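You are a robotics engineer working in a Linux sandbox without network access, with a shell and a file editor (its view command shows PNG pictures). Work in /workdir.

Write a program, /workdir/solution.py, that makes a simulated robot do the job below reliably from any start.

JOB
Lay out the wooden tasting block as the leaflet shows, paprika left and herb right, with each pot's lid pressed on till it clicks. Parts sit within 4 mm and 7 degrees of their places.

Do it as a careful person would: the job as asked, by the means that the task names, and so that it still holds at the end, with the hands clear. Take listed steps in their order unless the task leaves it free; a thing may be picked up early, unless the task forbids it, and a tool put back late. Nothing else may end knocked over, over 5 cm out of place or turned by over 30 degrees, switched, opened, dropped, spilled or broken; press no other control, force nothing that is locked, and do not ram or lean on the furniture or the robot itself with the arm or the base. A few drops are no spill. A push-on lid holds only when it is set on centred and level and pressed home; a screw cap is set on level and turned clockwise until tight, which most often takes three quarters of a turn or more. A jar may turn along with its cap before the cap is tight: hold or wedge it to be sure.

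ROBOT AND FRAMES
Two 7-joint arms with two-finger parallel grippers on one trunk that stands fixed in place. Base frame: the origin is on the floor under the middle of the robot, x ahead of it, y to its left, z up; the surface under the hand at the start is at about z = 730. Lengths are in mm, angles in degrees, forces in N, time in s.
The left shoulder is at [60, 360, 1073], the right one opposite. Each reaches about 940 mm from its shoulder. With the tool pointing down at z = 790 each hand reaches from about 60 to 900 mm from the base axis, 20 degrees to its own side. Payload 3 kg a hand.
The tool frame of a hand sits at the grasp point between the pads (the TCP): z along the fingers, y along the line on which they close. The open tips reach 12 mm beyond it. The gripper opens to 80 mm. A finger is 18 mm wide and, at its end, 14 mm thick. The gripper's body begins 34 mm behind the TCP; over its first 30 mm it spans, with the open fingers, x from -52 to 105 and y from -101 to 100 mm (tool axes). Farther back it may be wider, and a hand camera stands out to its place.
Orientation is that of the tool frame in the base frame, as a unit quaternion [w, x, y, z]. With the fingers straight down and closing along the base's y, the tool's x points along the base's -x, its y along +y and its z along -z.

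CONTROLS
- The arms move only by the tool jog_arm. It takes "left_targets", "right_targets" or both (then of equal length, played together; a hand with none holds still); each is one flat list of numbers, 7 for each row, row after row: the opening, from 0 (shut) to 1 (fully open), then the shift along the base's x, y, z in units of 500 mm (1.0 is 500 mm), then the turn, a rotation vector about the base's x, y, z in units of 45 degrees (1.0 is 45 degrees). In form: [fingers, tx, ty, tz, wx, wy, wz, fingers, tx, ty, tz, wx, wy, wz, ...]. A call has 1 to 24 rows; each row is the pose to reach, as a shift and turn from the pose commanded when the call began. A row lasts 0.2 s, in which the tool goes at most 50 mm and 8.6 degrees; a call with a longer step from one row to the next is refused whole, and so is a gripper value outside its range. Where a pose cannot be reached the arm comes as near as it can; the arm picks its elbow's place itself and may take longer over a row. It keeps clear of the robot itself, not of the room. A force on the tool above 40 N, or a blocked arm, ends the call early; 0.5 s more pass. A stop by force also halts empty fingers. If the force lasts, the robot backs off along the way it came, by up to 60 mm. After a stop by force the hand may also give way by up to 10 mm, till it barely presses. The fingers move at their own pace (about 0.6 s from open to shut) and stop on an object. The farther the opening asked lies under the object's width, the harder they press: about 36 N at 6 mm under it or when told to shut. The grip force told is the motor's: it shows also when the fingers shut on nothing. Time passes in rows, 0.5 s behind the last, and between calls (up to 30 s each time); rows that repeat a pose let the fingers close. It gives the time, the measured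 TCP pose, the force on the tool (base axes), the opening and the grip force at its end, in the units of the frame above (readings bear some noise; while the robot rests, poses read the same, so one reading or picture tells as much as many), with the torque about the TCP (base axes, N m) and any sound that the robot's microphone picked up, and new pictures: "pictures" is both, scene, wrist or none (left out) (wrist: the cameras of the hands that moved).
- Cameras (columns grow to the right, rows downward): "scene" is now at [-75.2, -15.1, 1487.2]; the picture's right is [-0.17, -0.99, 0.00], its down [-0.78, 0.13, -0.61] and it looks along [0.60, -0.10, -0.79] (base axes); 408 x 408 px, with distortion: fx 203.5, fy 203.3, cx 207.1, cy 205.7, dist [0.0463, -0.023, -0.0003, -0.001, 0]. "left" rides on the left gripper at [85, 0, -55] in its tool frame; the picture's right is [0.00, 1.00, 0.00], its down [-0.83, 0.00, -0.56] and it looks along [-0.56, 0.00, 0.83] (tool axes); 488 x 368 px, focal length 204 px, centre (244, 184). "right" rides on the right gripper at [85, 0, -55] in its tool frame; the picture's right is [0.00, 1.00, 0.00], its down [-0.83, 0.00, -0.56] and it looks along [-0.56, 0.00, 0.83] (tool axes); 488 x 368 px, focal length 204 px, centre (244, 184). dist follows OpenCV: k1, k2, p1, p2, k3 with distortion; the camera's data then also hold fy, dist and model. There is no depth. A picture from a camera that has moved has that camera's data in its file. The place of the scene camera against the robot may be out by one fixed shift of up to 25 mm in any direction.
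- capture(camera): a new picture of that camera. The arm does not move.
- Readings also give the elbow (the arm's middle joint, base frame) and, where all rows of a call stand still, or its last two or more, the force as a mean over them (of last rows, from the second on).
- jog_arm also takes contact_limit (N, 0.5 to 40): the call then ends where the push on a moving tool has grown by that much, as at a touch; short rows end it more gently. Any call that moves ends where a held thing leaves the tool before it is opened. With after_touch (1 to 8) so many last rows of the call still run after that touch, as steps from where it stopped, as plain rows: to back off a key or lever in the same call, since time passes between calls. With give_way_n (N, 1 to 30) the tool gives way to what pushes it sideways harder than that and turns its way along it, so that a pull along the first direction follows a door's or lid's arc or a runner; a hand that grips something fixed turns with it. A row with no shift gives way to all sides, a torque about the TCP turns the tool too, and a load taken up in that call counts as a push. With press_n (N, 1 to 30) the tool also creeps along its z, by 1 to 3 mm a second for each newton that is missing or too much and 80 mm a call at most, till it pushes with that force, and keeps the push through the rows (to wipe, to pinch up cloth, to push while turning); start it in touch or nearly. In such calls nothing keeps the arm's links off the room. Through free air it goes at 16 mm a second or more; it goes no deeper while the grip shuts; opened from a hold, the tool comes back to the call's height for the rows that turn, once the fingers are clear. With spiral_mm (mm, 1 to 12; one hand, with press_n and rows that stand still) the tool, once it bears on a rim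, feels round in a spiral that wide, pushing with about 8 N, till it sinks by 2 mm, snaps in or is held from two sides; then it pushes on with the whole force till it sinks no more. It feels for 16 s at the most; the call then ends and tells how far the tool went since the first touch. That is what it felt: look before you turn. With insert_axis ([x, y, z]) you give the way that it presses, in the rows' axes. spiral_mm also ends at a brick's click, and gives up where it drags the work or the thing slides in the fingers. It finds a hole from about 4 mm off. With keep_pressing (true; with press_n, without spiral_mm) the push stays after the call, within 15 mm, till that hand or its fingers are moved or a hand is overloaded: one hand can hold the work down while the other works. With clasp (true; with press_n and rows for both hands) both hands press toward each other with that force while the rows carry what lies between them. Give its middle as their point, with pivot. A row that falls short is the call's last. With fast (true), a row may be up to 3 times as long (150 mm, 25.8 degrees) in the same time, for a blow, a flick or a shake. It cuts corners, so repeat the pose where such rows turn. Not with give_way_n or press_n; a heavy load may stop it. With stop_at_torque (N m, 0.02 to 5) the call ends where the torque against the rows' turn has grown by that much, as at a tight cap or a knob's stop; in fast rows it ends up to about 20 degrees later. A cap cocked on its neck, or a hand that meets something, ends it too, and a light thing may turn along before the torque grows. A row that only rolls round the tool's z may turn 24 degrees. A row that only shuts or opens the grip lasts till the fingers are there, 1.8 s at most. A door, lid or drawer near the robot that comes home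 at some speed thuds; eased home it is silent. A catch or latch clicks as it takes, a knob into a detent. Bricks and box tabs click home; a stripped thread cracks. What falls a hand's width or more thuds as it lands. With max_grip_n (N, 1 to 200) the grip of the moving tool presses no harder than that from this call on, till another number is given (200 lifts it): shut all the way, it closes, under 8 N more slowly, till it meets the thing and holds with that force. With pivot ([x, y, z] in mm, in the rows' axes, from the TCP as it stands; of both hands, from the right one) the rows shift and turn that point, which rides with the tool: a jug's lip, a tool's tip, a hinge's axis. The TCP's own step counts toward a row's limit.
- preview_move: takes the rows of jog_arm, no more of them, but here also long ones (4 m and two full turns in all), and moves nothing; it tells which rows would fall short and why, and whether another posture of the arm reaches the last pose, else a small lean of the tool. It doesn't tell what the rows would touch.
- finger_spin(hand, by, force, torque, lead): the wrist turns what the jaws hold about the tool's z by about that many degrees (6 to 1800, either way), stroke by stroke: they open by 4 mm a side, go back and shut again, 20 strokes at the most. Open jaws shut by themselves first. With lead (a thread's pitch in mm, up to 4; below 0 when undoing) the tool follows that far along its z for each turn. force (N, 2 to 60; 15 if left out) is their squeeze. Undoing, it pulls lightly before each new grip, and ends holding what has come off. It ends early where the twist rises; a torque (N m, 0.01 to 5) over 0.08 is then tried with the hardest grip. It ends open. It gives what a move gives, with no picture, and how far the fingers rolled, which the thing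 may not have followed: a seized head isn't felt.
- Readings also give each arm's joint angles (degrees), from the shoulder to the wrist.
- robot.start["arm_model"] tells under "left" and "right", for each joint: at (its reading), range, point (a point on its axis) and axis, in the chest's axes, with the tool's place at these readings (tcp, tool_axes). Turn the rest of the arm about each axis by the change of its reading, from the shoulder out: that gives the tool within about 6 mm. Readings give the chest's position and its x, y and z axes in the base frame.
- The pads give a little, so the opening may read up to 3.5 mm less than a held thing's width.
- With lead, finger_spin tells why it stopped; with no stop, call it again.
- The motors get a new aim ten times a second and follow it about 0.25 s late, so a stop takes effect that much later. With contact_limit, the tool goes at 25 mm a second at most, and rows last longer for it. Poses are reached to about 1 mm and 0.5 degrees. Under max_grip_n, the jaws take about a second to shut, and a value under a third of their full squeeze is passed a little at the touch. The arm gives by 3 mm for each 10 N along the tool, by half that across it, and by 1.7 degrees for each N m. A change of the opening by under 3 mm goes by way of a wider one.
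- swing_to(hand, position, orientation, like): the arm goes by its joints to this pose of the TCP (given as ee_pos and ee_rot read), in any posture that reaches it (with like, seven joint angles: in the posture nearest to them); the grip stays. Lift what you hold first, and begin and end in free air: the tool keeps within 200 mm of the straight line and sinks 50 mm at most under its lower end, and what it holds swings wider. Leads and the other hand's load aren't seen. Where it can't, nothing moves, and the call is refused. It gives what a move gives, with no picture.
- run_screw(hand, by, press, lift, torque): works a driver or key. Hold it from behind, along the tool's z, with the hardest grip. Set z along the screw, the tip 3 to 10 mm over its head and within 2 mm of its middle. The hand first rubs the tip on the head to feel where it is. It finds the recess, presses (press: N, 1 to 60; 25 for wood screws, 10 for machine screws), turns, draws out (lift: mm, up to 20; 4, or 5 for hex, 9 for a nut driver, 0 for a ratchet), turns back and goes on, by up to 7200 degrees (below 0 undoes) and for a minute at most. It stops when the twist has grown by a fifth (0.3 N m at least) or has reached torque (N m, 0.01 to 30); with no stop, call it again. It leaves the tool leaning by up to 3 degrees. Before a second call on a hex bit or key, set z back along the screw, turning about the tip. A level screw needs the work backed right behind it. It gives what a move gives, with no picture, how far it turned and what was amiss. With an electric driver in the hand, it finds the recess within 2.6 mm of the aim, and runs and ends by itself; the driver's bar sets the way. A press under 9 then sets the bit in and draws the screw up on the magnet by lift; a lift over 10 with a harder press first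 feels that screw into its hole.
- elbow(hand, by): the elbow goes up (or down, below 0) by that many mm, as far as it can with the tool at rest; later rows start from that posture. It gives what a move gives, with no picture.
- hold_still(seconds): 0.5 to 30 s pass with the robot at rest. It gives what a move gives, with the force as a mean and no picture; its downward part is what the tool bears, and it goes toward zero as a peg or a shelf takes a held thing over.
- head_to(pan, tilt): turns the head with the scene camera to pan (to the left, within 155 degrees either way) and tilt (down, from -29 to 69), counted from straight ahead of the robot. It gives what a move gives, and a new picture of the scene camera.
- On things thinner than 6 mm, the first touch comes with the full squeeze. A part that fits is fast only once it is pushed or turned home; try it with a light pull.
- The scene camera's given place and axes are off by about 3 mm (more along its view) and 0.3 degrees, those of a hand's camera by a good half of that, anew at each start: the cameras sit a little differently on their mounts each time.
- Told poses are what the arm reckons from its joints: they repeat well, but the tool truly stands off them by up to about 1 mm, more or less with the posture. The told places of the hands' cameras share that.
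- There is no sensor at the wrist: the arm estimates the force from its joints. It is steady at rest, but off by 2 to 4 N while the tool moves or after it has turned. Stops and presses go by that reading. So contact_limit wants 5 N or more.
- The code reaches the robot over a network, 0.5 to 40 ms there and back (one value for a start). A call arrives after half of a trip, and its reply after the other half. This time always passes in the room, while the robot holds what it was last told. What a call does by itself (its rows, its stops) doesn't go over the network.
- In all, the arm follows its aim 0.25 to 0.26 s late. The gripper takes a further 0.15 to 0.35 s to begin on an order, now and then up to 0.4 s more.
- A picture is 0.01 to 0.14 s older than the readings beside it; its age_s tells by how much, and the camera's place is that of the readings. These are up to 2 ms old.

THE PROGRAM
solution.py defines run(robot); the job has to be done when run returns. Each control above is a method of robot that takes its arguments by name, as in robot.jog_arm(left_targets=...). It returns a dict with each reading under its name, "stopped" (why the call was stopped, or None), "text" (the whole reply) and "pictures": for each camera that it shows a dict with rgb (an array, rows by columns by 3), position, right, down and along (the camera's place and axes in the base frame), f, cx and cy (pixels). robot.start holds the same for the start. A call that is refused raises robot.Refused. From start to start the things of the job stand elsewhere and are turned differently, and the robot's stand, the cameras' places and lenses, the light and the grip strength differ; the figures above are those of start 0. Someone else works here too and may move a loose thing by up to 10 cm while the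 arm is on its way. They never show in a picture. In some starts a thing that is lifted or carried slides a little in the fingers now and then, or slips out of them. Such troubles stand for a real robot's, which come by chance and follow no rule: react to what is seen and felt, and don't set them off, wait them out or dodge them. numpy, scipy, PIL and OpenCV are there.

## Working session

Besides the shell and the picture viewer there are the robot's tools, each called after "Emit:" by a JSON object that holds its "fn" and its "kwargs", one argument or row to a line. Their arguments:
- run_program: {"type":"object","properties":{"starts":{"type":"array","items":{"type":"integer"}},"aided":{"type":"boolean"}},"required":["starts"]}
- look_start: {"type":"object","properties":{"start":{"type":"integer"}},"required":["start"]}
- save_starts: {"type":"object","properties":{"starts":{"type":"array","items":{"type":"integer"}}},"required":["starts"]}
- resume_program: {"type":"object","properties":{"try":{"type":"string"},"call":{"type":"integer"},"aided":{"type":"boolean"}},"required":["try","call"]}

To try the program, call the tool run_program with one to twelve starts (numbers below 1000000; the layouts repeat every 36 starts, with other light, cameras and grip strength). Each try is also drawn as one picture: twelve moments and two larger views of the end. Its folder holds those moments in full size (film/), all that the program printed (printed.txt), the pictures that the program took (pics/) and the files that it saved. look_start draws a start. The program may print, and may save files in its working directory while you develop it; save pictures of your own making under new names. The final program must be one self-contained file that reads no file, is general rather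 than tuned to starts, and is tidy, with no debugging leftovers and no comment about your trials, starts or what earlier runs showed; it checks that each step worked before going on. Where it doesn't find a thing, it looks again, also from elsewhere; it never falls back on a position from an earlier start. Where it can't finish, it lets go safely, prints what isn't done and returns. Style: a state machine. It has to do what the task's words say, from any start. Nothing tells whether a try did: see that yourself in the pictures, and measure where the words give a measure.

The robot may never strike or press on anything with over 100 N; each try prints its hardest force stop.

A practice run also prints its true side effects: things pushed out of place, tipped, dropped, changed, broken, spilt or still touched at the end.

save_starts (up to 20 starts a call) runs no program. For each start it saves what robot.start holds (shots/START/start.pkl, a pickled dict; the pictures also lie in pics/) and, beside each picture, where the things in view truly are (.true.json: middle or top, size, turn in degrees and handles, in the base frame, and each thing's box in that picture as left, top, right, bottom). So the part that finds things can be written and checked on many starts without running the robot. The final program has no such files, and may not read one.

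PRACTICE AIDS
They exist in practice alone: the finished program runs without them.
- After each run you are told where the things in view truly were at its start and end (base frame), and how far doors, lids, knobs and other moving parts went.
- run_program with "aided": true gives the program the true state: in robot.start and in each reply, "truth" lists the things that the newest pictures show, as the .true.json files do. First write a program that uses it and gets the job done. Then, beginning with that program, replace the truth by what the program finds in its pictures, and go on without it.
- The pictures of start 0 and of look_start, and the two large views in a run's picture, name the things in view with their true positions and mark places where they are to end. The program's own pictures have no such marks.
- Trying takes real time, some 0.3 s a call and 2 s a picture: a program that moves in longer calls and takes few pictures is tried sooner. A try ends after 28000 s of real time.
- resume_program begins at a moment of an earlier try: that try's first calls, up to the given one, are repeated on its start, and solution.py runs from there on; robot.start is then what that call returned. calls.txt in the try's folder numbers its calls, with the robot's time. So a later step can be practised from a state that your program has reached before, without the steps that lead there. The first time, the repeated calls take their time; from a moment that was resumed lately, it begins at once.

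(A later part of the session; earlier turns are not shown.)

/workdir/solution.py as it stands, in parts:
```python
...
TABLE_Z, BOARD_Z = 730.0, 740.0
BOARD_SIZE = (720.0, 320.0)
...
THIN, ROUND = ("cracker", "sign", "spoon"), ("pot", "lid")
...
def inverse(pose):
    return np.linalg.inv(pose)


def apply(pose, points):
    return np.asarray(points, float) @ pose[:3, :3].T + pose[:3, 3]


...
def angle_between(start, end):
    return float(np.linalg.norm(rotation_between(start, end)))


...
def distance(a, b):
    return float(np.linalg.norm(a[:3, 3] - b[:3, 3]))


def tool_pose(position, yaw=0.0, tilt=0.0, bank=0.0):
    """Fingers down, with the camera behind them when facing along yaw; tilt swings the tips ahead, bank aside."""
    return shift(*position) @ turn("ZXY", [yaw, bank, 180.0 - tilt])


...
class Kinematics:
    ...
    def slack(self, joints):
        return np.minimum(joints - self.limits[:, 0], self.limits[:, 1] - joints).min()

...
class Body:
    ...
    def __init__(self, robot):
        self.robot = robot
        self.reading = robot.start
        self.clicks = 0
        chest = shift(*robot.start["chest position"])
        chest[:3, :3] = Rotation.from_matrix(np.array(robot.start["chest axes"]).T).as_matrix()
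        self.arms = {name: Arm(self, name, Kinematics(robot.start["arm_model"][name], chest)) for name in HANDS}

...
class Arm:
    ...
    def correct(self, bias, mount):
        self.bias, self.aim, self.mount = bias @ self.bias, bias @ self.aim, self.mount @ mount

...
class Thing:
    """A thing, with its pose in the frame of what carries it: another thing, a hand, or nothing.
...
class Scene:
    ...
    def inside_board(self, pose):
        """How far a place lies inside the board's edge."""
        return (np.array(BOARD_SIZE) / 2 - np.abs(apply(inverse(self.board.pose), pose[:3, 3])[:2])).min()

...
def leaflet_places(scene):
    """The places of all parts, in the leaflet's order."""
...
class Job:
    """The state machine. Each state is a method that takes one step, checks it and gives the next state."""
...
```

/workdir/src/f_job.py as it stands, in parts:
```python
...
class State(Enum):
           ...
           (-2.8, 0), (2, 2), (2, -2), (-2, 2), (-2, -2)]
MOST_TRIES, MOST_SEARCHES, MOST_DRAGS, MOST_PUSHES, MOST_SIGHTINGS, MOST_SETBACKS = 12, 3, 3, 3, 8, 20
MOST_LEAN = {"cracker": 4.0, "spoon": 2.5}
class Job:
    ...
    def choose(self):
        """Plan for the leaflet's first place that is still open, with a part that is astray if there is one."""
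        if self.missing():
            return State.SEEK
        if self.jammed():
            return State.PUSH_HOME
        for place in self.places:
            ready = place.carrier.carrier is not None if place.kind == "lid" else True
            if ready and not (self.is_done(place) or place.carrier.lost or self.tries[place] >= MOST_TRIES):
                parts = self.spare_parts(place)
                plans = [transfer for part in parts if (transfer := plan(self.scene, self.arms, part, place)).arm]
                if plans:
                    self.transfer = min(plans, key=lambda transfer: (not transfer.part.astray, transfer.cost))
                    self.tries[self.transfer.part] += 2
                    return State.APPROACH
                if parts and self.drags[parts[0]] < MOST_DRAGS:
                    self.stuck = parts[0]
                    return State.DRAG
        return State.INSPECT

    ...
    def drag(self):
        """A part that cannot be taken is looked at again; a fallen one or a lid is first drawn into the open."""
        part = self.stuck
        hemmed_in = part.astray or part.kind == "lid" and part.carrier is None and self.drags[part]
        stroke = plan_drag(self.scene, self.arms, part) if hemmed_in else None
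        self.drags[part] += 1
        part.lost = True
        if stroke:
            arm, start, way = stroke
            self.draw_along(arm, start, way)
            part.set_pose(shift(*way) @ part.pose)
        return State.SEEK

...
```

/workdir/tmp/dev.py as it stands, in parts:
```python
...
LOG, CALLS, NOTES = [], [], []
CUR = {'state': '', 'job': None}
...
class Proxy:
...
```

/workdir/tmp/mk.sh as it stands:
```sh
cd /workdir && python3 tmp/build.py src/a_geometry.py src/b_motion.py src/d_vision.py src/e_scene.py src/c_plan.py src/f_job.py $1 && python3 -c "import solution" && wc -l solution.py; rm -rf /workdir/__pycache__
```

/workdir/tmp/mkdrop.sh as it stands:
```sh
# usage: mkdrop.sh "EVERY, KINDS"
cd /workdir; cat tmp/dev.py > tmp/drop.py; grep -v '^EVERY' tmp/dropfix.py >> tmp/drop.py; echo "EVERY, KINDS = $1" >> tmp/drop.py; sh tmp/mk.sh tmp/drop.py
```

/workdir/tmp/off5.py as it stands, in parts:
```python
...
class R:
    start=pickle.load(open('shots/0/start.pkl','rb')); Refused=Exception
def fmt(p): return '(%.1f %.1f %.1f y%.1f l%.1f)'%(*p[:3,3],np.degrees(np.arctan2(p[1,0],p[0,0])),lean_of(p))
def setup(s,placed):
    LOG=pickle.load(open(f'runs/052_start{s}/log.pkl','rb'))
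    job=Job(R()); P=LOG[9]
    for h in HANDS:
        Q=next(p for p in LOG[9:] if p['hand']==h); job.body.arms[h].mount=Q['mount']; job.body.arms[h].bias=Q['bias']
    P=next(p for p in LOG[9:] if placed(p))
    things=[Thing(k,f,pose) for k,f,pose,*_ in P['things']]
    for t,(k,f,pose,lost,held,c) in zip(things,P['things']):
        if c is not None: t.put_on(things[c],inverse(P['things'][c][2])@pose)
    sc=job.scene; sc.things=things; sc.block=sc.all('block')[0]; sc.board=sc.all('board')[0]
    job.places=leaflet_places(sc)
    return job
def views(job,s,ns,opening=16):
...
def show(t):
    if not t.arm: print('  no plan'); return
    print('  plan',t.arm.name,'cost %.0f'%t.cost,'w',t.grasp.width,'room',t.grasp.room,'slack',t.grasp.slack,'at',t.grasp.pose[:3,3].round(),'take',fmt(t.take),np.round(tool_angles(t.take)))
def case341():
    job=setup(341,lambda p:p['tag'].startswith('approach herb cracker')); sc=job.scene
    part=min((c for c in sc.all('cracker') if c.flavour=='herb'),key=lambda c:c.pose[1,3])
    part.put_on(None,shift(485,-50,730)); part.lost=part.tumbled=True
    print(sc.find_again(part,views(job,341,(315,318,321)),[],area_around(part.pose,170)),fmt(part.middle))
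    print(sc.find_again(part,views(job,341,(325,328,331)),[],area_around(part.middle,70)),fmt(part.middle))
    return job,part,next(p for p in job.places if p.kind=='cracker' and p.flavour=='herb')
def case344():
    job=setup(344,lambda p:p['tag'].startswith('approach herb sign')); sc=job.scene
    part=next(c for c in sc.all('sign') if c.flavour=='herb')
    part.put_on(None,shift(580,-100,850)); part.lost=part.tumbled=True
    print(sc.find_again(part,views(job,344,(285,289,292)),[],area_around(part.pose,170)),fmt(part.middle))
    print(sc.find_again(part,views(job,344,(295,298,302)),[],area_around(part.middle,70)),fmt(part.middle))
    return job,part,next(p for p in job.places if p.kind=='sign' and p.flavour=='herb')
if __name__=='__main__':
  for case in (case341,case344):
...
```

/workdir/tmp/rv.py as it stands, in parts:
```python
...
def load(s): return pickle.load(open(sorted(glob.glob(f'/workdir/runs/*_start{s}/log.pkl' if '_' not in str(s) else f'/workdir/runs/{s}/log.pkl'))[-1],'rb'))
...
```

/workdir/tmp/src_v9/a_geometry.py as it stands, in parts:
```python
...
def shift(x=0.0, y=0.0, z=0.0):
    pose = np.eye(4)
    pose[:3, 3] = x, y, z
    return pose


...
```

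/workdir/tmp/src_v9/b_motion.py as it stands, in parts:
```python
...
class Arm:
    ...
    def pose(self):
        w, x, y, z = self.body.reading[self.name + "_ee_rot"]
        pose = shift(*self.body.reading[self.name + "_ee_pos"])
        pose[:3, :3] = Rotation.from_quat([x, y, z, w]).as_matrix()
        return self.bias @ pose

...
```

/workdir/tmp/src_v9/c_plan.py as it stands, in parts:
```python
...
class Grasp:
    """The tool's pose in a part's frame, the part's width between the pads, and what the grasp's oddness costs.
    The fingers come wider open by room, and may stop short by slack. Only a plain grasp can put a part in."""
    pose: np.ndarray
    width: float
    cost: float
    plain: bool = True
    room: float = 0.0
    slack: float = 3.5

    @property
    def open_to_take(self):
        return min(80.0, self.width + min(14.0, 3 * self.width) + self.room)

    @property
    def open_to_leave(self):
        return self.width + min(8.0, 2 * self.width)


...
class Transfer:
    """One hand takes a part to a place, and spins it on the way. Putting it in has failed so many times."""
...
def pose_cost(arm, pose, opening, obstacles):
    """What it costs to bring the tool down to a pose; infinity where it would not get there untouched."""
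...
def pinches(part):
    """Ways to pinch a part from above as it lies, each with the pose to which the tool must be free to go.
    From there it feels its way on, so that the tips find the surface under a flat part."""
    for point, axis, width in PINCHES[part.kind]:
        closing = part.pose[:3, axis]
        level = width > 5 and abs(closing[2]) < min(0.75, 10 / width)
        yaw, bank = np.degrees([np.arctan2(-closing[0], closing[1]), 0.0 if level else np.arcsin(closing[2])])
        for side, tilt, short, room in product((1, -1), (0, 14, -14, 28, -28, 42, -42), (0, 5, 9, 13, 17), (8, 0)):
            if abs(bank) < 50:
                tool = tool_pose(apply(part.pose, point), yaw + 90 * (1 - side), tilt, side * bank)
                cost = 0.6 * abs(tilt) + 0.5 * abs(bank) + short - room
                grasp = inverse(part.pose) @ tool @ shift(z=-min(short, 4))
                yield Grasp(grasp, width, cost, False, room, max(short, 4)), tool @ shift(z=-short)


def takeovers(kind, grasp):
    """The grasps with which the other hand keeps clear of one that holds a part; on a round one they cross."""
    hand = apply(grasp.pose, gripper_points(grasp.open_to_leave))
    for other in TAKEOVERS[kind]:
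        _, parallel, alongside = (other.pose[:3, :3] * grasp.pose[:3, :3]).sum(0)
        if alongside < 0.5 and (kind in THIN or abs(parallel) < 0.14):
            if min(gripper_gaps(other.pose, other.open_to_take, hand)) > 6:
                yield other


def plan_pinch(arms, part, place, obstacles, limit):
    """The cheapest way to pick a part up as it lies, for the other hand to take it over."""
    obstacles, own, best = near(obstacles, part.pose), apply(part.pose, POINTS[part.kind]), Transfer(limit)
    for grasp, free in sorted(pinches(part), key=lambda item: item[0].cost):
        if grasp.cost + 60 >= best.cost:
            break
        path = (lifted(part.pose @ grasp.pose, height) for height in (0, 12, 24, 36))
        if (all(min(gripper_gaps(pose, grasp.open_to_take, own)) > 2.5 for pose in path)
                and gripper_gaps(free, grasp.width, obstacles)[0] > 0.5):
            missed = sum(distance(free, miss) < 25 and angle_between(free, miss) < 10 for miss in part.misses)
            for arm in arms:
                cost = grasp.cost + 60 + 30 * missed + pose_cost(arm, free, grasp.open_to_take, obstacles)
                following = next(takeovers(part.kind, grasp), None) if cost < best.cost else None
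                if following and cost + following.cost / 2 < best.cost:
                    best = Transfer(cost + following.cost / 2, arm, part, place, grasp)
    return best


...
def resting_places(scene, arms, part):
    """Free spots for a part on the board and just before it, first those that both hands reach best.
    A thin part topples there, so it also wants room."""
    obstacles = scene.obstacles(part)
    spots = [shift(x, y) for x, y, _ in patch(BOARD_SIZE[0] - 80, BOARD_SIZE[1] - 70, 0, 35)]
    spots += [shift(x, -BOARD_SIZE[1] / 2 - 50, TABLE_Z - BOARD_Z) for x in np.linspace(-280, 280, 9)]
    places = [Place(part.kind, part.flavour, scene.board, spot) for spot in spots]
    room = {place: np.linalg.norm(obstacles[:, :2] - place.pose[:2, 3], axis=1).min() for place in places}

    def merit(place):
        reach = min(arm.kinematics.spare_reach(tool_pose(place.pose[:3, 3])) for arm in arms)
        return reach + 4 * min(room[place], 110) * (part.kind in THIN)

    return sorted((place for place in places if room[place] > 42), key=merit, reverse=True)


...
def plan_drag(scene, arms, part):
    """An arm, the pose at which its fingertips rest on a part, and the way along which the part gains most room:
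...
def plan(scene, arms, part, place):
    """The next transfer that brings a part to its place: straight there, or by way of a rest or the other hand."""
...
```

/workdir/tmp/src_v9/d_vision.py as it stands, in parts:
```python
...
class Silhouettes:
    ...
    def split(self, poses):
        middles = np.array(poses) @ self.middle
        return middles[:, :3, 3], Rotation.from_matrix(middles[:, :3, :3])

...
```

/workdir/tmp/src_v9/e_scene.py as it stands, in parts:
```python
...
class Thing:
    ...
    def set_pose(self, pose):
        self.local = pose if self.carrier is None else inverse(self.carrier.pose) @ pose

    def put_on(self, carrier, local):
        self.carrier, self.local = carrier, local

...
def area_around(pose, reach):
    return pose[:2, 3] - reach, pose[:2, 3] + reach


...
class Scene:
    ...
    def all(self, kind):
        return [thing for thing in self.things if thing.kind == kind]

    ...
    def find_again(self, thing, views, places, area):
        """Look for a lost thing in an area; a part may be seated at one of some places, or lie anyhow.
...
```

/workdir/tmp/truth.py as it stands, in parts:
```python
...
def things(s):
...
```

View /workdir/tmp/v.png

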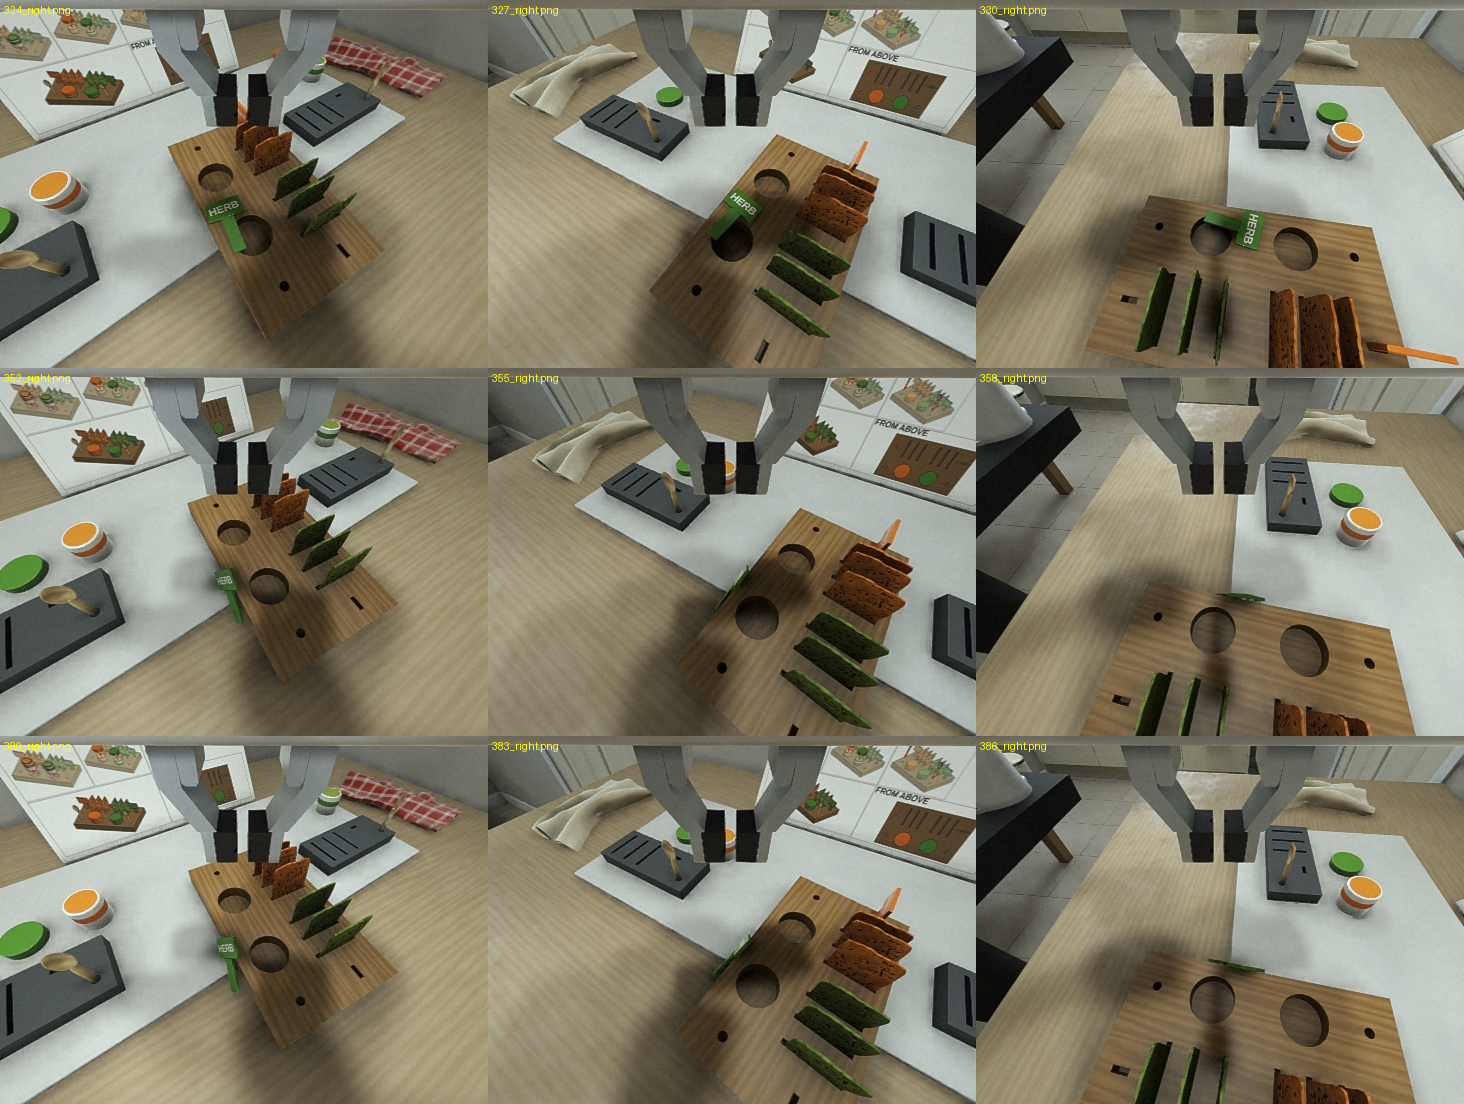

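```bash
cd /workdir && cat > tmp/off6.py <<'E'
exec(open('tmp/off5.py').read().split("if __name__")[0])
job=setup(344,lambda p:p['tag'].startswith('approach herb sign')); sc=job.scene
part=next(c for c in sc.all('sign') if c.flavour=='herb'); place=next(p for p in job.places if p.kind=='sign' and p.flavour=='herb')
part.put_on(None,shift(0,36,0)@pickle.load(open('tmp/case344.pkl','rb'))[0]); part.lost=part.tumbled=True
out=[]
for a,b in (((314,317,320),(324,327,330)),((342,345,348),(352,355,358)),((370,373,376),(380,383,386))):
    print(sc.find_again(part,views(job,344,a,4),[],area_around(part.pose,170)),fmt(part.middle))
    print(sc.find_again(part,views(job,344,b,4),[],area_around(part.middle,70)),fmt(part.middle), part.pose[2,:3].round(2))
    out.append(part.pose)
    show(plan(sc,job.arms,part,place))
    d=plan_drag(sc,job.arms,part); print('  drag',d and (d[0].name,fmt(d[1]),d[2].round()))
    if d: part.set_pose(shift(*d[2])@part.pose)
pickle.dump(out,open('tmp/case344b.pkl','wb'))
E
timeout 280 python3 tmp/off6.py; grep -n "^BOXES" -A10 src/a_geometry.py; grep -n "^POINTS" -B2 -A6 src/a_geometry.py
```

```text
True (647.0 -37.4 766.5 y76.5 l89.0)
True (647.0 -37.3 765.9 y76.4 l89.4) [0.07 1.   0.01]
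  no plan
  drag ('left', '(647.0 -37.3 780.5 y-90.0 l180.0)', array([ 0., 36.,  0.]))
True (640.8 -8.9 753.8 y23.8 l57.7)
True (640.6 -9.0 753.1 y24.2 l56.1) [-0.76  0.32  0.56]
  no plan
  drag ('right', '(640.6 -9.0 794.3 y-60.0 l180.0)', array([-18.,  31.,   0.]))
True (641.2 -8.0 752.1 y22.2 l58.5)
True (640.9 -7.8 752.8 y24.1 l58.9) [-0.76  0.4   0.52]
  no plan
  drag ('right', '(640.9 -7.8 790.6 y-60.0 l180.0)', array([-18.,  31.,   0.]))
124:BOXES = {"board": [], "block": [slab_box(BLOCK_SIZE)], "holder": [slab_box(HOLDER_SIZE)],
125-         "cracker": [((-1.6, -27, 0), (1.6, 27, 67))],
126-         "sign": [((-7, -2, 0), (7, 2, 40)), ((-21, -2, 40), (21, 2, 64))],
127-         "spoon": [((-4, -4, 0), (4, 4, 58)), ((-10.5, -4, 60), (10.5, 3, 76)), ((-4, -4, 76), (4, 0, 82))],
128-         "pot": [((-20, -20, 0), (20, 20, 38))], "lid": [((-24, -24, 0), (24, 24, 12))]}
129-SHAPES = {"cracker": [((-1.4, -23, 0.5), (1.4, 23, 5)), ((-1.4, -26.5, 5), (1.4, 26.5, 62)),
130-                      ((-1.4, -23, 62), (1.4, 23, 66.5))],
131-          "sign": BOXES["sign"],
132-          "spoon": [((-3.2, -3.2, 0), (3.2, 3.2, 58)), ((-9, -2.5, 58), (9, 2.5, 77)), ((-5, -2, 77), (5, 2, 82))]}
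133-# The leaflet leans behind the board: its pose in the board's frame, and its box.
134-LEAFLET = shift(0, 174, -10) @ turn("x", 63.3), (-215, 0, 0), (215, 300, 0)
133-# The leaflet leans behind the board: its pose in the board's frame, and its box.
134-LEAFLET = shift(0, 174, -10) @ turn("x", 63.3), (-215, 0, 0), (215, 300, 0)
135:POINTS = {"board": apply(LEAFLET[0], box_points(*LEAFLET[1:], 10.0)),
136-          "pot": cylinder_points(22, 0, 38), "lid": cylinder_points(25.5, 0, 12),
137-          **{kind: box_points(*BOXES[kind][0], 7.0) for kind in ("block", "holder")},
138-          **{kind: np.vstack([box_points(*box, 4.0) for box in BOXES[kind]]) for kind in THIN}}
139-
140-
141-def overturned(kind):
```

```bash
cd /workdir && cat tmp/ed2.py && PYTHONPATH=tmp python3 - <<'E'
def sub(p,a,b):
    s=open(p).read(); assert s.count(a)==1,(p,a,s.count(a)); open(p,'w').write(s.replace(a,b))
c='src/c_plan.py'; f='src/f_job.py'
sub(c,'''    The fingers come wider open by room, and may stop short by slack. Only a plain grasp can put a part in."""''',
'''    The fingers come wider open by room, and may stop short by slack. Only a plain grasp can put a part in;
    a rough one turns it as the fingers close, and only serves to move it."""''')
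sub(c,'''    slack: float = 3.5

''','''    slack: float = 3.5
    rough: bool = False

''')
sub(c,'''        yaw, bank = np.degrees([np.arctan2(-closing[0], closing[1]), 0.0 if level else np.arcsin(closing[2])])
        for side, tilt, short, room in product((1, -1), (0, 14, -14, 28, -28, 42, -42), (0, 5, 9, 13, 17), (8, 0)):
            if abs(bank) < 50:
                tool = tool_pose(apply(part.pose, point), yaw + 90 * (1 - side), tilt, side * bank)
                cost = 0.6 * abs(tilt) + 0.5 * abs(bank) + short - room
                grasp = inverse(part.pose) @ tool @ shift(z=-min(short, 4))
                yield Grasp(grasp, width, cost, False, room, max(short, 4)), tool @ shift(z=-short)
''','''        yaw, slope = np.degrees([np.arctan2(-closing[0], closing[1]), 0.0 if level else np.arcsin(closing[2])])
        banks = [slope] * int(abs(slope) < 50) + [0.0] * int(width < 5 < abs(slope) < 36)
        tilts = 0, 14, -14, 28, -28, 42, -42
        for bank, side, tilt, short, room in product(banks, (1, -1), tilts, (0, 5, 9, 13, 17), (8, 0)):
            tool = tool_pose(apply(part.pose, point), yaw + 90 * (1 - side), tilt, side * bank)
            cost = 0.6 * abs(tilt) + 0.5 * abs(slope) + short - room + 40 * (bank != slope)
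            grasp = inverse(part.pose) @ tool @ shift(z=-min(short, 4))
            yield Grasp(grasp, width, cost, False, room, max(short, 4), bank != slope), tool @ shift(z=-short)
''')
sub(c,'''        if alongside < 0.5 and (kind in THIN or abs(parallel) < 0.14):''','''        if not grasp.rough and alongside < 0.5 and (kind in THIN or abs(parallel) < 0.14):''')
sub(c,'''    """The cheapest way to pick a part up as it lies, for the other hand to take it over."""''',
'''    """The cheapest way to pick a part up as it lies: for the other hand to take over, else to lay it in the open."""''')
sub(c,'''            missed = sum(distance(free, miss) < 25 and angle_between(free, miss) < 10 for miss in part.misses)
            for arm in arms:
                cost = grasp.cost + 60 + 30 * missed + pose_cost(arm, free, grasp.open_to_take, obstacles)
                following = next(takeovers(part.kind, grasp), None) if cost < best.cost else None
                if following and cost + following.cost / 2 < best.cost:
                    best = Transfer(cost + following.cost / 2, arm, part, place, grasp)
''','''            missed = sum(1 + (angle_between(free, miss) < 10) for miss in part.misses if distance(free, miss) < 25)
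            for arm in arms:
                cost = grasp.cost + 60 + 25 * missed + pose_cost(arm, free, grasp.open_to_take, obstacles)
                if cost < best.cost:
                    cost += next((following.cost / 2 for following in takeovers(part.kind, grasp)), 130)
                    best = Transfer(cost, arm, part, place, grasp) if cost < best.cost else best
''')
sub(c,'''    A thin part topples there, so it also wants room."""''','''    A thin part topples there, so it also wants room, from the board's edge too."""''')
sub(c,'''    spots += [shift(x, -BOARD_SIZE[1] / 2 - 50, TABLE_Z - BOARD_Z) for x in np.linspace(-280, 280, 9)]
''','''    before = -BOARD_SIZE[1] / 2 - (85 if part.kind in THIN else 50)
    spots += [shift(x, before, TABLE_Z - BOARD_Z) for x in np.linspace(-280, 280, 9)]
''')
sub(c,'''        return reach + 4 * min(room[place], 110) * (part.kind in THIN)''',
'''        return reach + 4 * min(room[place], abs(scene.inside_board(place.pose)) + 25, 110) * (part.kind in THIN)''')
sub(f,'''= 12, 3, 3, 3, 8, 20''','''= 16, 3, 5, 3, 8, 20''')
sub(f,'''                if plans:
                    self.transfer = min(plans, key=lambda transfer: (not transfer.part.astray, transfer.cost))
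                    self.tries[self.transfer.part] += 2
                    return State.APPROACH
                if parts and self.drags[parts[0]] < MOST_DRAGS:
                    self.stuck = parts[0]
                    return State.DRAG
''','''                stuck = [part for part in parts if self.drags[part] < MOST_DRAGS
                         and (not plans or part.astray and len(part.misses) > 1)]
                if stuck:
                    self.stuck = stuck[0]
                    return State.DRAG
                if plans:
                    self.transfer = min(plans, key=lambda transfer: (not transfer.part.astray, transfer.cost))
                    self.tries[self.transfer.part] += 2
                    return State.APPROACH
''')
sub(f,'''        part.lost = True
        if stroke:
''','''        part.lost, part.misses = True, []
        if stroke:
''')
E
grep -n "MOST_TRIES\|misses" src/*.py; grep -n "TABLE_AREA =" src/*.py; sh tmp/mk.sh; awk 'length>120' solution.py
cat > tmp/off7.py <<'E'
exec(open('tmp/off5.py').read().split("if __name__")[0])
which=sys.argv[2]
if which=='344':
  job=setup(344,lambda p:p['tag'].startswith('approach herb sign')); sc=job.scene
  part=next(c for c in sc.all('sign') if c.flavour=='herb'); place=next(p for p in job.places if p.kind=='sign' and p.flavour=='herb')
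  for pose in list(pickle.load(open('tmp/case344.pkl','rb')))+pickle.load(open('tmp/case344b.pkl','rb')):
    part.put_on(None,pose); part.tumbled=True; t0=time.time()
    t=plan(sc,job.arms,part,place); show(t); print('   rough',t.arm and t.grasp.rough,'%.1fs'%(time.time()-t0))
  print([fmt(p.pose) for p in resting_places(sc,job.arms,part)[:3]])
else:
  job=setup(341,lambda p:p['tag'].startswith('approach herb cracker')); sc=job.scene
  part=min((c for c in sc.all('cracker') if c.flavour=='herb'),key=lambda c:c.pose[1,3]); place=next(p for p in job.places if p.kind=='cracker' and p.flavour=='herb')
  part.put_on(None,pickle.load(open('tmp/case341.pkl','rb'))[0]); part.tumbled=True
  for i in range(2):
    t0=time.time(); t=plan(sc,job.arms,part,place); show(t); part.misses.append(t.take); print('%.1fs'%(time.time()-t0))
  print([fmt(p.pose) for p in resting_places(sc,job.arms,part)[:3]])
E
(timeout 200 python3 tmp/off7.py solution.py 344 > tmp/o344.txt 2>&1 & timeout 200 python3 tmp/off7.py solution.py 341 > tmp/o341.txt 2>&1; wait); cat tmp/o344.txt tmp/o341.txt
```

```text
def sub(p,*pairs):
    s=open(p).read()
    for a,b in pairs:
        assert s.count(a)==1,(p,a,s.count(a))
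        s=s.replace(a,b)
    open(p,'w').write(s)
src/c_plan.py:260:            missed = sum(1 + (angle_between(free, miss) < 10) for miss in part.misses if distance(free, miss) < 25)
src/d_vision.py:273:        (misses, clear), slopes = sighting.peaks(), sighting.slopes(len(spread))
src/d_vision.py:277:            weights = clear / (1 + (misses / width) ** 2) ** 2
src/d_vision.py:279:            step = np.linalg.solve(information, slopes.T @ (weights * misses) - values[:len(spread)] / spread ** 2)
src/d_vision.py:281:            misses = misses - slopes @ step
src/d_vision.py:282:    met = clear & (np.abs(misses) < np.maximum(0.8, 0.6 * np.linalg.norm(slopes[:, :3], axis=1)))
src/e_scene.py:34:    misses: list = field(default_factory=list)
src/f_job.py:45:MOST_TRIES, MOST_SEARCHES, MOST_DRAGS, MOST_PUSHES, MOST_SIGHTINGS, MOST_SETBACKS = 16, 3, 5, 3, 8, 20
src/f_job.py:121:        return [part for part in self.scene.others(*placed) if place.takes(part) and self.tries[part] < MOST_TRIES]
src/f_job.py:182:            if ready and not (self.is_done(place) or place.carrier.lost or self.tries[place] >= MOST_TRIES):
src/f_job.py:186:                         and (not plans or part.astray and len(part.misses) > 1)]
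src/f_job.py:216:        part.lost, part.misses = True, []
src/f_job.py:280:        aside = (0, 5.5, -5.5)[len(part.misses) % 3] if part.kind == "cracker" and not part.astray else 0
src/f_job.py:368:        return [place for place in places if self.tries[place] < MOST_TRIES and not place.carrier.lost]
src/f_job.py:389:        if taking is None or self.tries[self.transfer.place] >= MOST_TRIES:
src/f_job.py:466:            self.transfer.part.misses.append(self.transfer.take)
src/e_scene.py:18:TABLE_AREA = (380.0, -650.0), (1000.0, 400.0)
2168 solution.py
  plan left cost 220 w 64.0 room 8 slack 17 at [ 1.  4. 32.] take (645.5 -68.0 770.1 y69.1 l166.0) [-111.   14.   -0.]
   rough False 9.2s
  plan right cost 200 w 64.0 room 8 slack 17 at [ 0.  4. 32.] take (647.0 -37.3 769.9 y-103.7 l180.0) [76.  0.  0.]
   rough False 10.1s
  plan left cost 251 w 4.0 room 8 slack 17 at [-16.   1.  54.] take (649.1 -16.1 778.2 y0.4 l180.0) [-180.    0.    0.]
   rough True 12.0s
  plan left cost 255 w 4.0 room 8 slack 17 at [-16.   2.  54.] take (649.1 -17.5 777.0 y-6.2 l180.0) [174.   0.   0.]
   rough True 12.7s
['(553.2 152.1 730.0 y-90.0 l0.0)', '(553.3 82.1 730.0 y-90.0 l0.0)', '(553.2 222.1 730.0 y-90.0 l0.0)']
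  plan left cost 77 w 54.0 room 8 slack 17 at [-4.  1. 12.] take (494.6 -60.7 741.6 y127.8 l180.0) [-52.   0.   0.]
3.8s
  plan left cost 105 w 54.0 room 8 slack 17 at [-4.  1. 11.] take (494.0 -59.9 741.5 y127.8 l166.0) [-52.  14.   0.]
12.4s
['(450.2 17.7 730.0 y-90.2 l0.0)', '(449.9 -52.3 730.0 y-90.2 l0.0)', '(450.5 87.7 730.0 y-90.2 l0.0)']
```

```bash
cd /workdir && python3 - <<'E'
import json,numpy as np
def hit(f,u,v):
    p=json.load(open(f)); u,v=487-u,367-v
    d=np.array(p['along'])+np.array(p['right'])*(u-p['cx'])/p['f']+np.array(p['down'])*(v-p['cy'])/p['f']
    o=np.array(p['position']); return (o+d*(730-o[2])/d[2]).round()
f='runs/051_start344/pics/292_right.json'
print(hit(f,1050-976,365),hit(f,1112-976,195),hit(f,1165-976,50),'board edge',hit(f,1318-976,330))
E
grep -n "def cramp" -A10 src/a_geometry.py; sed -n 248,256p runs/051_start344/calls.txt | tr '\n' ' '; grep -n capture runs/051_start344/calls.txt | sed -n 58,72p | tr '\n' ' '; cat tmp/sd.py | tail -32
```

```text
[ 385. -245.  730.] [385. -61. 730.] [384. 389. 730.] board edge [ 641. -212.  730.]
280:    def cramp(self, pose):
281-        """What it costs to move in straight lines near the shoulder, where a folded elbow may flip outward."""
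282-        joints = self.solve(pose) if self.spare_reach(pose) > 330 else None
283-        fold = 0.0 if joints is None else joints[3]
284-        return np.inf if fold > 157 else 8 * max(0.0, fold - 151)
285-
286-    def strain(self, pose):
287-        """What a pose costs: nothing when it is easy, more near a limit, infinity when out of reach."""
288-        joints = self.solve(pose) if self.spare_reach(pose) > 3 else None
289-        if joints is None:
290-            return np.inf
248 369.6 s capture 249 371.9 s swing_to 250 372.9 s hold_still 251 372.9 s capture 252 375.2 s swing_to 253 376.2 s hold_still 254 376.2 s capture 255 384.2 s swing_to 256 385.2 s hold_still 289:289 447.0 s capture 300:300 481.0 s capture 303:303 484.2 s capture 306:306 487.6 s capture 309:309 496.3 s capture 312:312 499.6 s capture 315:315 503.0 s capture 326:326 537.8 s capture 329:329 541.1 s capture 332:332 544.4 s capture 335:335 553.6 s capture 338:338 556.9 s capture 341:341 560.3 s capture 349:349 587.9 s capture 351:351 589.9 s capture _touch = Arm.touch
def _tc(self, goal, force, step=2.5, **k):
    r = _touch(self, goal, force, step, **k); note('    touch', force, 'left %.1f' % r, 'op', self.opening); return r
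Arm.touch = _tc
def run(robot):
    t0 = time.process_time()
    job = Job(Proxy(robot)); CUR['job'] = job
    try: job.run()
    except Exception:
        print(traceback.format_exc()[-900:])
    finally:
        note('END cpu %.0f' % (time.process_time() - t0))
        open('notes.txt', 'w').write('\n'.join(NOTES) + '\n')
        pickle.dump(LOG, open('log.pkl', 'wb')); pickle.dump(CALLS, open('calls.pkl', 'wb'))
_bm = bowl_match
def bowl_match(view, pose):
    r = _bm(view, pose); note('    bowl %.3f' % r); return r
_pd = plan_drag
def plan_drag(scene, arms, part):
    r = _pd(scene, arms, part); note('    drag plan', part, fmt(part.middle), r and (r[0].name, fmt(r[1]), r[2].round())); return r
_ins = Job.insert
_n = Counter()
def _forced(self):
    t = self.transfer; p = t.part
    if p.kind == 'sign' and t.place.carrier.kind == 'block' and not _n[p]:
        _n[p] += 1
        if p.flavour == 'herb':
            t.failures = 2; raise Setback('forced set-down')
        if self.scene.block.pose[0, 3] > 500:
            t.grasp = replace(t.grasp, pose=shift(2.6, 0.9) @ t.grasp.pose); note('  OFFSET')
    return _ins(self)
Job.insert = _forced
```

```bash
cd /workdir && cat > tmp/mkres.py <<'E'
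import pickle,base64,numpy as np
st=pickle.load(open('shots/0/start.pkl','rb'))
D={'model':st['arm_model']}
for s,tag in ((341,'approach herb cracker'),(344,'approach herb sign')):
    LOG=pickle.load(open(f'runs/052_start{s}/log.pkl','rb'))
    P=next(p for p in LOG[9:] if p['tag'].startswith(tag))
    D[s]=dict(things=[(k,f,pose.tolist(),c) for k,f,pose,l,h,c in P['things']],cal={h:[next(p for p in LOG[9:] if p['hand']==h)[k].tolist() for k in('bias','mount')] for h in('left','right')})
D['p341']=pickle.load(open('tmp/case341.pkl','rb'))[0].tolist(); D['pA']=pickle.load(open('tmp/case344b.pkl','rb'))[2].tolist(); D['pC']=pickle.load(open('tmp/case344.pkl','rb'))[0].tolist()
import json
blob=json.dumps(D,default=lambda a:np.asarray(a).tolist())
tail=open('tmp/dev.py').read()+'''
import json
_D = json.loads(%r)
def run(robot):
    px = Proxy(robot); px.start = {'arm_model': _D['model'], **robot.start}
    job = Job(px); CUR['job'] = job
    t = px.start['time_s']; s = '341' if 420 < t < 435 else '344'
    for h, (b, m) in _D[s]['cal'].items():
        a = job.body.arms[h]; a.correct(np.array(b), np.array(m)); a.asked_opening = min(80.0, a.opening)
    T = _D[s]['things']; things = [Thing(k, f, np.array(p)) for k, f, p, c in T]
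    for th, (k, f, p, c) in zip(things, T):
        if c is not None: th.put_on(things[c], inverse(np.array(T[c][2])) @ np.array(p))
    sc = job.scene; sc.things = things; sc.block = sc.all('block')[0]; sc.board = sc.all('board')[0]
    places = leaflet_places(sc)
    if s == '341':
        part = min((c for c in sc.all('cracker') if c.flavour == 'herb'), key=lambda c: c.pose[1, 3]); pose = _D['p341']; job.places = places[:4]
    else:
        part = next(c for c in sc.all('sign') if c.flavour == 'herb'); pose = _D['pA' if t > 500 else 'pC']; job.places = places[:8]
    job.seats = []
    part.put_on(None, np.array(pose)); part.lost = part.tumbled = True
    job.wake = lambda: State.CHOOSE
    job.inspect = lambda: State.DONE
    try: job.run()
    except Exception:
        print(traceback.format_exc()[-900:])
    finally:
        open('notes.txt', 'w').write('\\n'.join(NOTES) + '\\n')
''' % blob
open('tmp/res.py','w').write(tail)
E
python3 tmp/mkres.py && sh tmp/mk.sh tmp/res.py && grep -n "^STEPS" -A3 solution.py
```

```text
2299 solution.py
39:STEPS = [("cracker", "paprika"), ("cracker", "herb"), ("sign", "paprika"), ("sign", "herb"), ("pot", "paprika"),
40-         ("pot", "herb"), ("lid", "paprika"), ("lid", "herb"), ("spoon", "paprika"), ("spoon", "herb")]
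41-
42-
```

Emit:
{"fn": "resume_program", "kwargs": {
  "try": "051_start344",
  "call": 341
}}

```text
start 344: the program ran to its end; ended at 753 s after 102 calls; force stops 0; side effects: none; picture: runs/053_start344/film.png
truly, at the start (base frame, mm): tasting block middle [666.0, -93.0, 752.0], turned 174.0 degrees; paprika cracker middle [725.0, -243.0, 777.0], turned -90.0 degrees; paprika cracker middle [725.0, 229.0, 777.0], turned -90.0 degrees; paprika cracker middle [725.0, -299.0, 777.0], turned -90.0 degrees; paprika dip pot middle [811.0, 109.0, 759.0], turned -148.0 degrees; tasting spoon middle [707.0, 123.0, 785.0], turned -90.0 degrees; paprika sign middle [743.0, -344.0, 776.0], turned -90.0 degrees; herb cracker middle [725.0, 257.0, 777.0], turned -90.0 degrees; herb cracker middle [725.0, -271.0, 777.0], turned -90.0 degrees; herb cracker middle [725.0, 201.0, 777.0], turned -90.0 degrees; herb dip pot middle [838.0, -377.0, 759.0], turned 104.0 degrees; tasting spoon middle [707.0, -377.0, 785.0], turned -90.0 degrees; herb sign middle [743.0, 156.0, 776.0], turned -90.0 degrees; orange pot lid middle [940.0, -393.0, 746.0], turned 33.0 degrees; green pot lid middle [822.0, 194.0, 746.0], turned -157.0 degrees; slotted holder middle [725.0, -310.0, 750.0], turned -90.0 degrees
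truly, at the end (base frame, mm): tasting block middle [666.0, -94.0, 752.0], turned 174.0 degrees; paprika cracker middle [687.0, -132.0, 779.0], turned 174.0 degrees; paprika cracker middle [713.0, -134.0, 779.0], turned 174.0 degrees; paprika dip pot middle [811.0, 109.0, 759.0], turned -148.0 degrees; tasting spoon middle [707.0, 123.0, 785.0], turned -90.0 degrees; herb cracker middle [640.0, -126.0, 779.0], turned 175.0 degrees; herb cracker middle [588.0, -123.0, 779.0], turned 174.0 degrees; herb cracker middle [615.0, -123.0, 779.0], turned 174.0 degrees; herb sign middle [555.0, -118.0, 778.0], turned -6.0 degrees; green pot lid middle [822.0, 194.0, 746.0], turned -157.0 degrees; white prep board middle [800.0, -60.0, 735.0], turned -90.0 degrees; slotted holder middle [725.0, 190.0, 750.0], turned -90.0 degrees; cream cloth middle [807.0, 450.0, 739.0], its own corners [[684.0, 355.0, 731.0], [691.0, 506.0, 731.0], [929.0, 551.0, 731.0], [928.0, 390.0, 731.0]], 43% lying open
Done: every part is in its place, and both lids clicked.
```

```bash
cd /workdir && grep -v "    fit" runs/053_start344/notes.txt | cut -c1-190; sh tmp/mk.sh; awk 'length>120' solution.py; grep -c -i -E "debug|truth|pickle|open\(|json" solution.py; cp solution.py tmp/final_v5.py; rm -rf tmp/src_v10; cp -r src tmp/src_v10; diff tmp/final_v4.py solution.py | grep '^>'
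```

```text
 560.3 #0 CHOOSE pic 0
 560.3 #0 SEEK pic 0
 571.8 #9     silhouette sign 3 q0.60 (615.8 2.4 735.4 y-157.2 l58.0) 
 589.4 #18     silhouette sign 3 q0.58 (615.6 2.1 736.1 y-157.2 l58.0) 
 589.4 #18     herb sign (615.6 2.1 736.1 y22.8 l58.0) 
 589.4 #18 CHOOSE pic 6
 589.4 #18   plan herb sign left cost 254 tilt 0 from (615.6 2.1 736.1 y22.8 l58.0) to block (553.6 -117.1 746.0 y174.3 l0.0) spin 0 PINCH w4 at [-16.   2.  54.]
 589.4 #18 APPROACH HERB SIGN pic 6
 624.1 #28 GRASP HERB SIGN pic 8
 633.8 #33   held op 3.5
 633.8 #33 OFFER HERB SIGN pic 8
 633.8 #33 SET_DOWN HERB SIGN pic 8
 642.7 #37     touch 8 left 32.4 op 3.5
 646.4 #39 CHOOSE pic 8
 646.4 #39 SEEK pic 8
 658.0 #49     silhouette sign 3 q0.63 (515.9 169.8 739.3 y-15.8 l72.1) 
 674.8 #58     silhouette sign 3 q0.65 (516.6 169.7 738.1 y163.4 l69.3) 
 674.8 #58     herb sign (516.6 169.7 738.1 y-16.6 l69.3) 
 674.8 #58 CHOOSE pic 14
 674.8 #58   plan herb sign left cost 58 tilt 0 from (516.6 169.7 738.1 y-16.6 l69.3) to block (553.6 -117.1 746.0 y174.3 l0.0) spin 0 PINCH w4 at [-4. -0. 12.]
 674.8 #58 APPROACH HERB SIGN pic 14
 686.9 #64 GRASP HERB SIGN pic 16
 696.6 #69   held op 3.2
 696.6 #69 OFFER HERB SIGN pic 16
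 707.9 #76 TAKE_OVER HERB SIGN pic 16
 713.7 #79   taken right True [ 0.  0. 56.] op 3.5 3.2 F [2.7, -0.9, 0.6]
 713.7 #79 WITHDRAW HERB SIGN pic 16
 721.8 #84 DIVERT HERB SIGN pic 16
 721.8 #84   plan herb sign right cost 1 tilt 38 from (520.0 -0.4 969.8 y-74.1 l38.8) to block (553.6 -117.1 746.0 y174.3 l0.0) spin 0 
 721.8 #84 CARRY HERB SIGN pic 16
 729.4 #90 INSERT HERB SIGN pic 18
 734.8 #92     touch 8 left -0.9 op 3.5
 734.8 #92 RELEASE HERB SIGN pic 18
 737.7 #95     confirm herb sign True 1.00
 739.3 #96 CHOOSE pic 19
 739.3 #96 PUSH_HOME HERB SIGN pic 19
 751.2 #101     touch 6 left -0.0 op 4.9
 752.9 #102 CHOOSE pic 19
2168 solution.py
0
>     The fingers come wider open by room, and may stop short by slack. Only a plain grasp can put a part in;
>     a rough one turns it as the fingers close, and only serves to move it."""
>     rough: bool = False
>         yaw, slope = np.degrees([np.arctan2(-closing[0], closing[1]), 0.0 if level else np.arcsin(closing[2])])
>         banks = [slope] * int(abs(slope) < 50) + [0.0] * int(width < 5 < abs(slope) < 36)
>         tilts = 0, 14, -14, 28, -28, 42, -42
>         for bank, side, tilt, short, room in product(banks, (1, -1), tilts, (0, 5, 9, 13, 17), (8, 0)):
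>             tool = tool_pose(apply(part.pose, point), yaw + 90 * (1 - side), tilt, side * bank)
>             cost = 0.6 * abs(tilt) + 0.5 * abs(slope) + short - room + 40 * (bank != slope)
>             grasp = inverse(part.pose) @ tool @ shift(z=-min(short, 4))
>             yield Grasp(grasp, width, cost, False, room, max(short, 4), bank != slope), tool @ shift(z=-short)
>         if not grasp.rough and alongside < 0.5 and (kind in THIN or abs(parallel) < 0.14):
>     """The cheapest way to pick a part up as it lies: for the other hand to take over, else to lay it in the open."""
>             missed = sum(1 + (angle_between(free, miss) < 10) for miss in part.misses if distance(free, miss) < 25)
>                 cost = grasp.cost + 60 + 25 * missed + pose_cost(arm, free, grasp.open_to_take, obstacles)
>                 if cost < best.cost:
>                     cost += next((following.cost / 2 for following in takeovers(part.kind, grasp)), 130)
>                     best = Transfer(cost, arm, part, place, grasp) if cost < best.cost else best
>     A thin part topples there, so it also wants room, from the board's edge too."""
>     before = -BOARD_SIZE[1] / 2 - (85 if part.kind in THIN else 50)
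>     spots += [shift(x, before, TABLE_Z - BOARD_Z) for x in np.linspace(-280, 280, 9)]
>         return reach + 4 * min(room[place], abs(scene.inside_board(place.pose)) + 25, 110) * (part.kind in THIN)
> MOST_TRIES, MOST_SEARCHES, MOST_DRAGS, MOST_PUSHES, MOST_SIGHTINGS, MOST_SETBACKS = 16, 3, 5, 3, 8, 20
>                 stuck = [part for part in parts if self.drags[part] < MOST_DRAGS
>                          and (not plans or part.astray and len(part.misses) > 1)]
>                 if stuck:
>                     self.stuck = stuck[0]
>                     return State.DRAG
>         part.lost, part.misses = True, []
```

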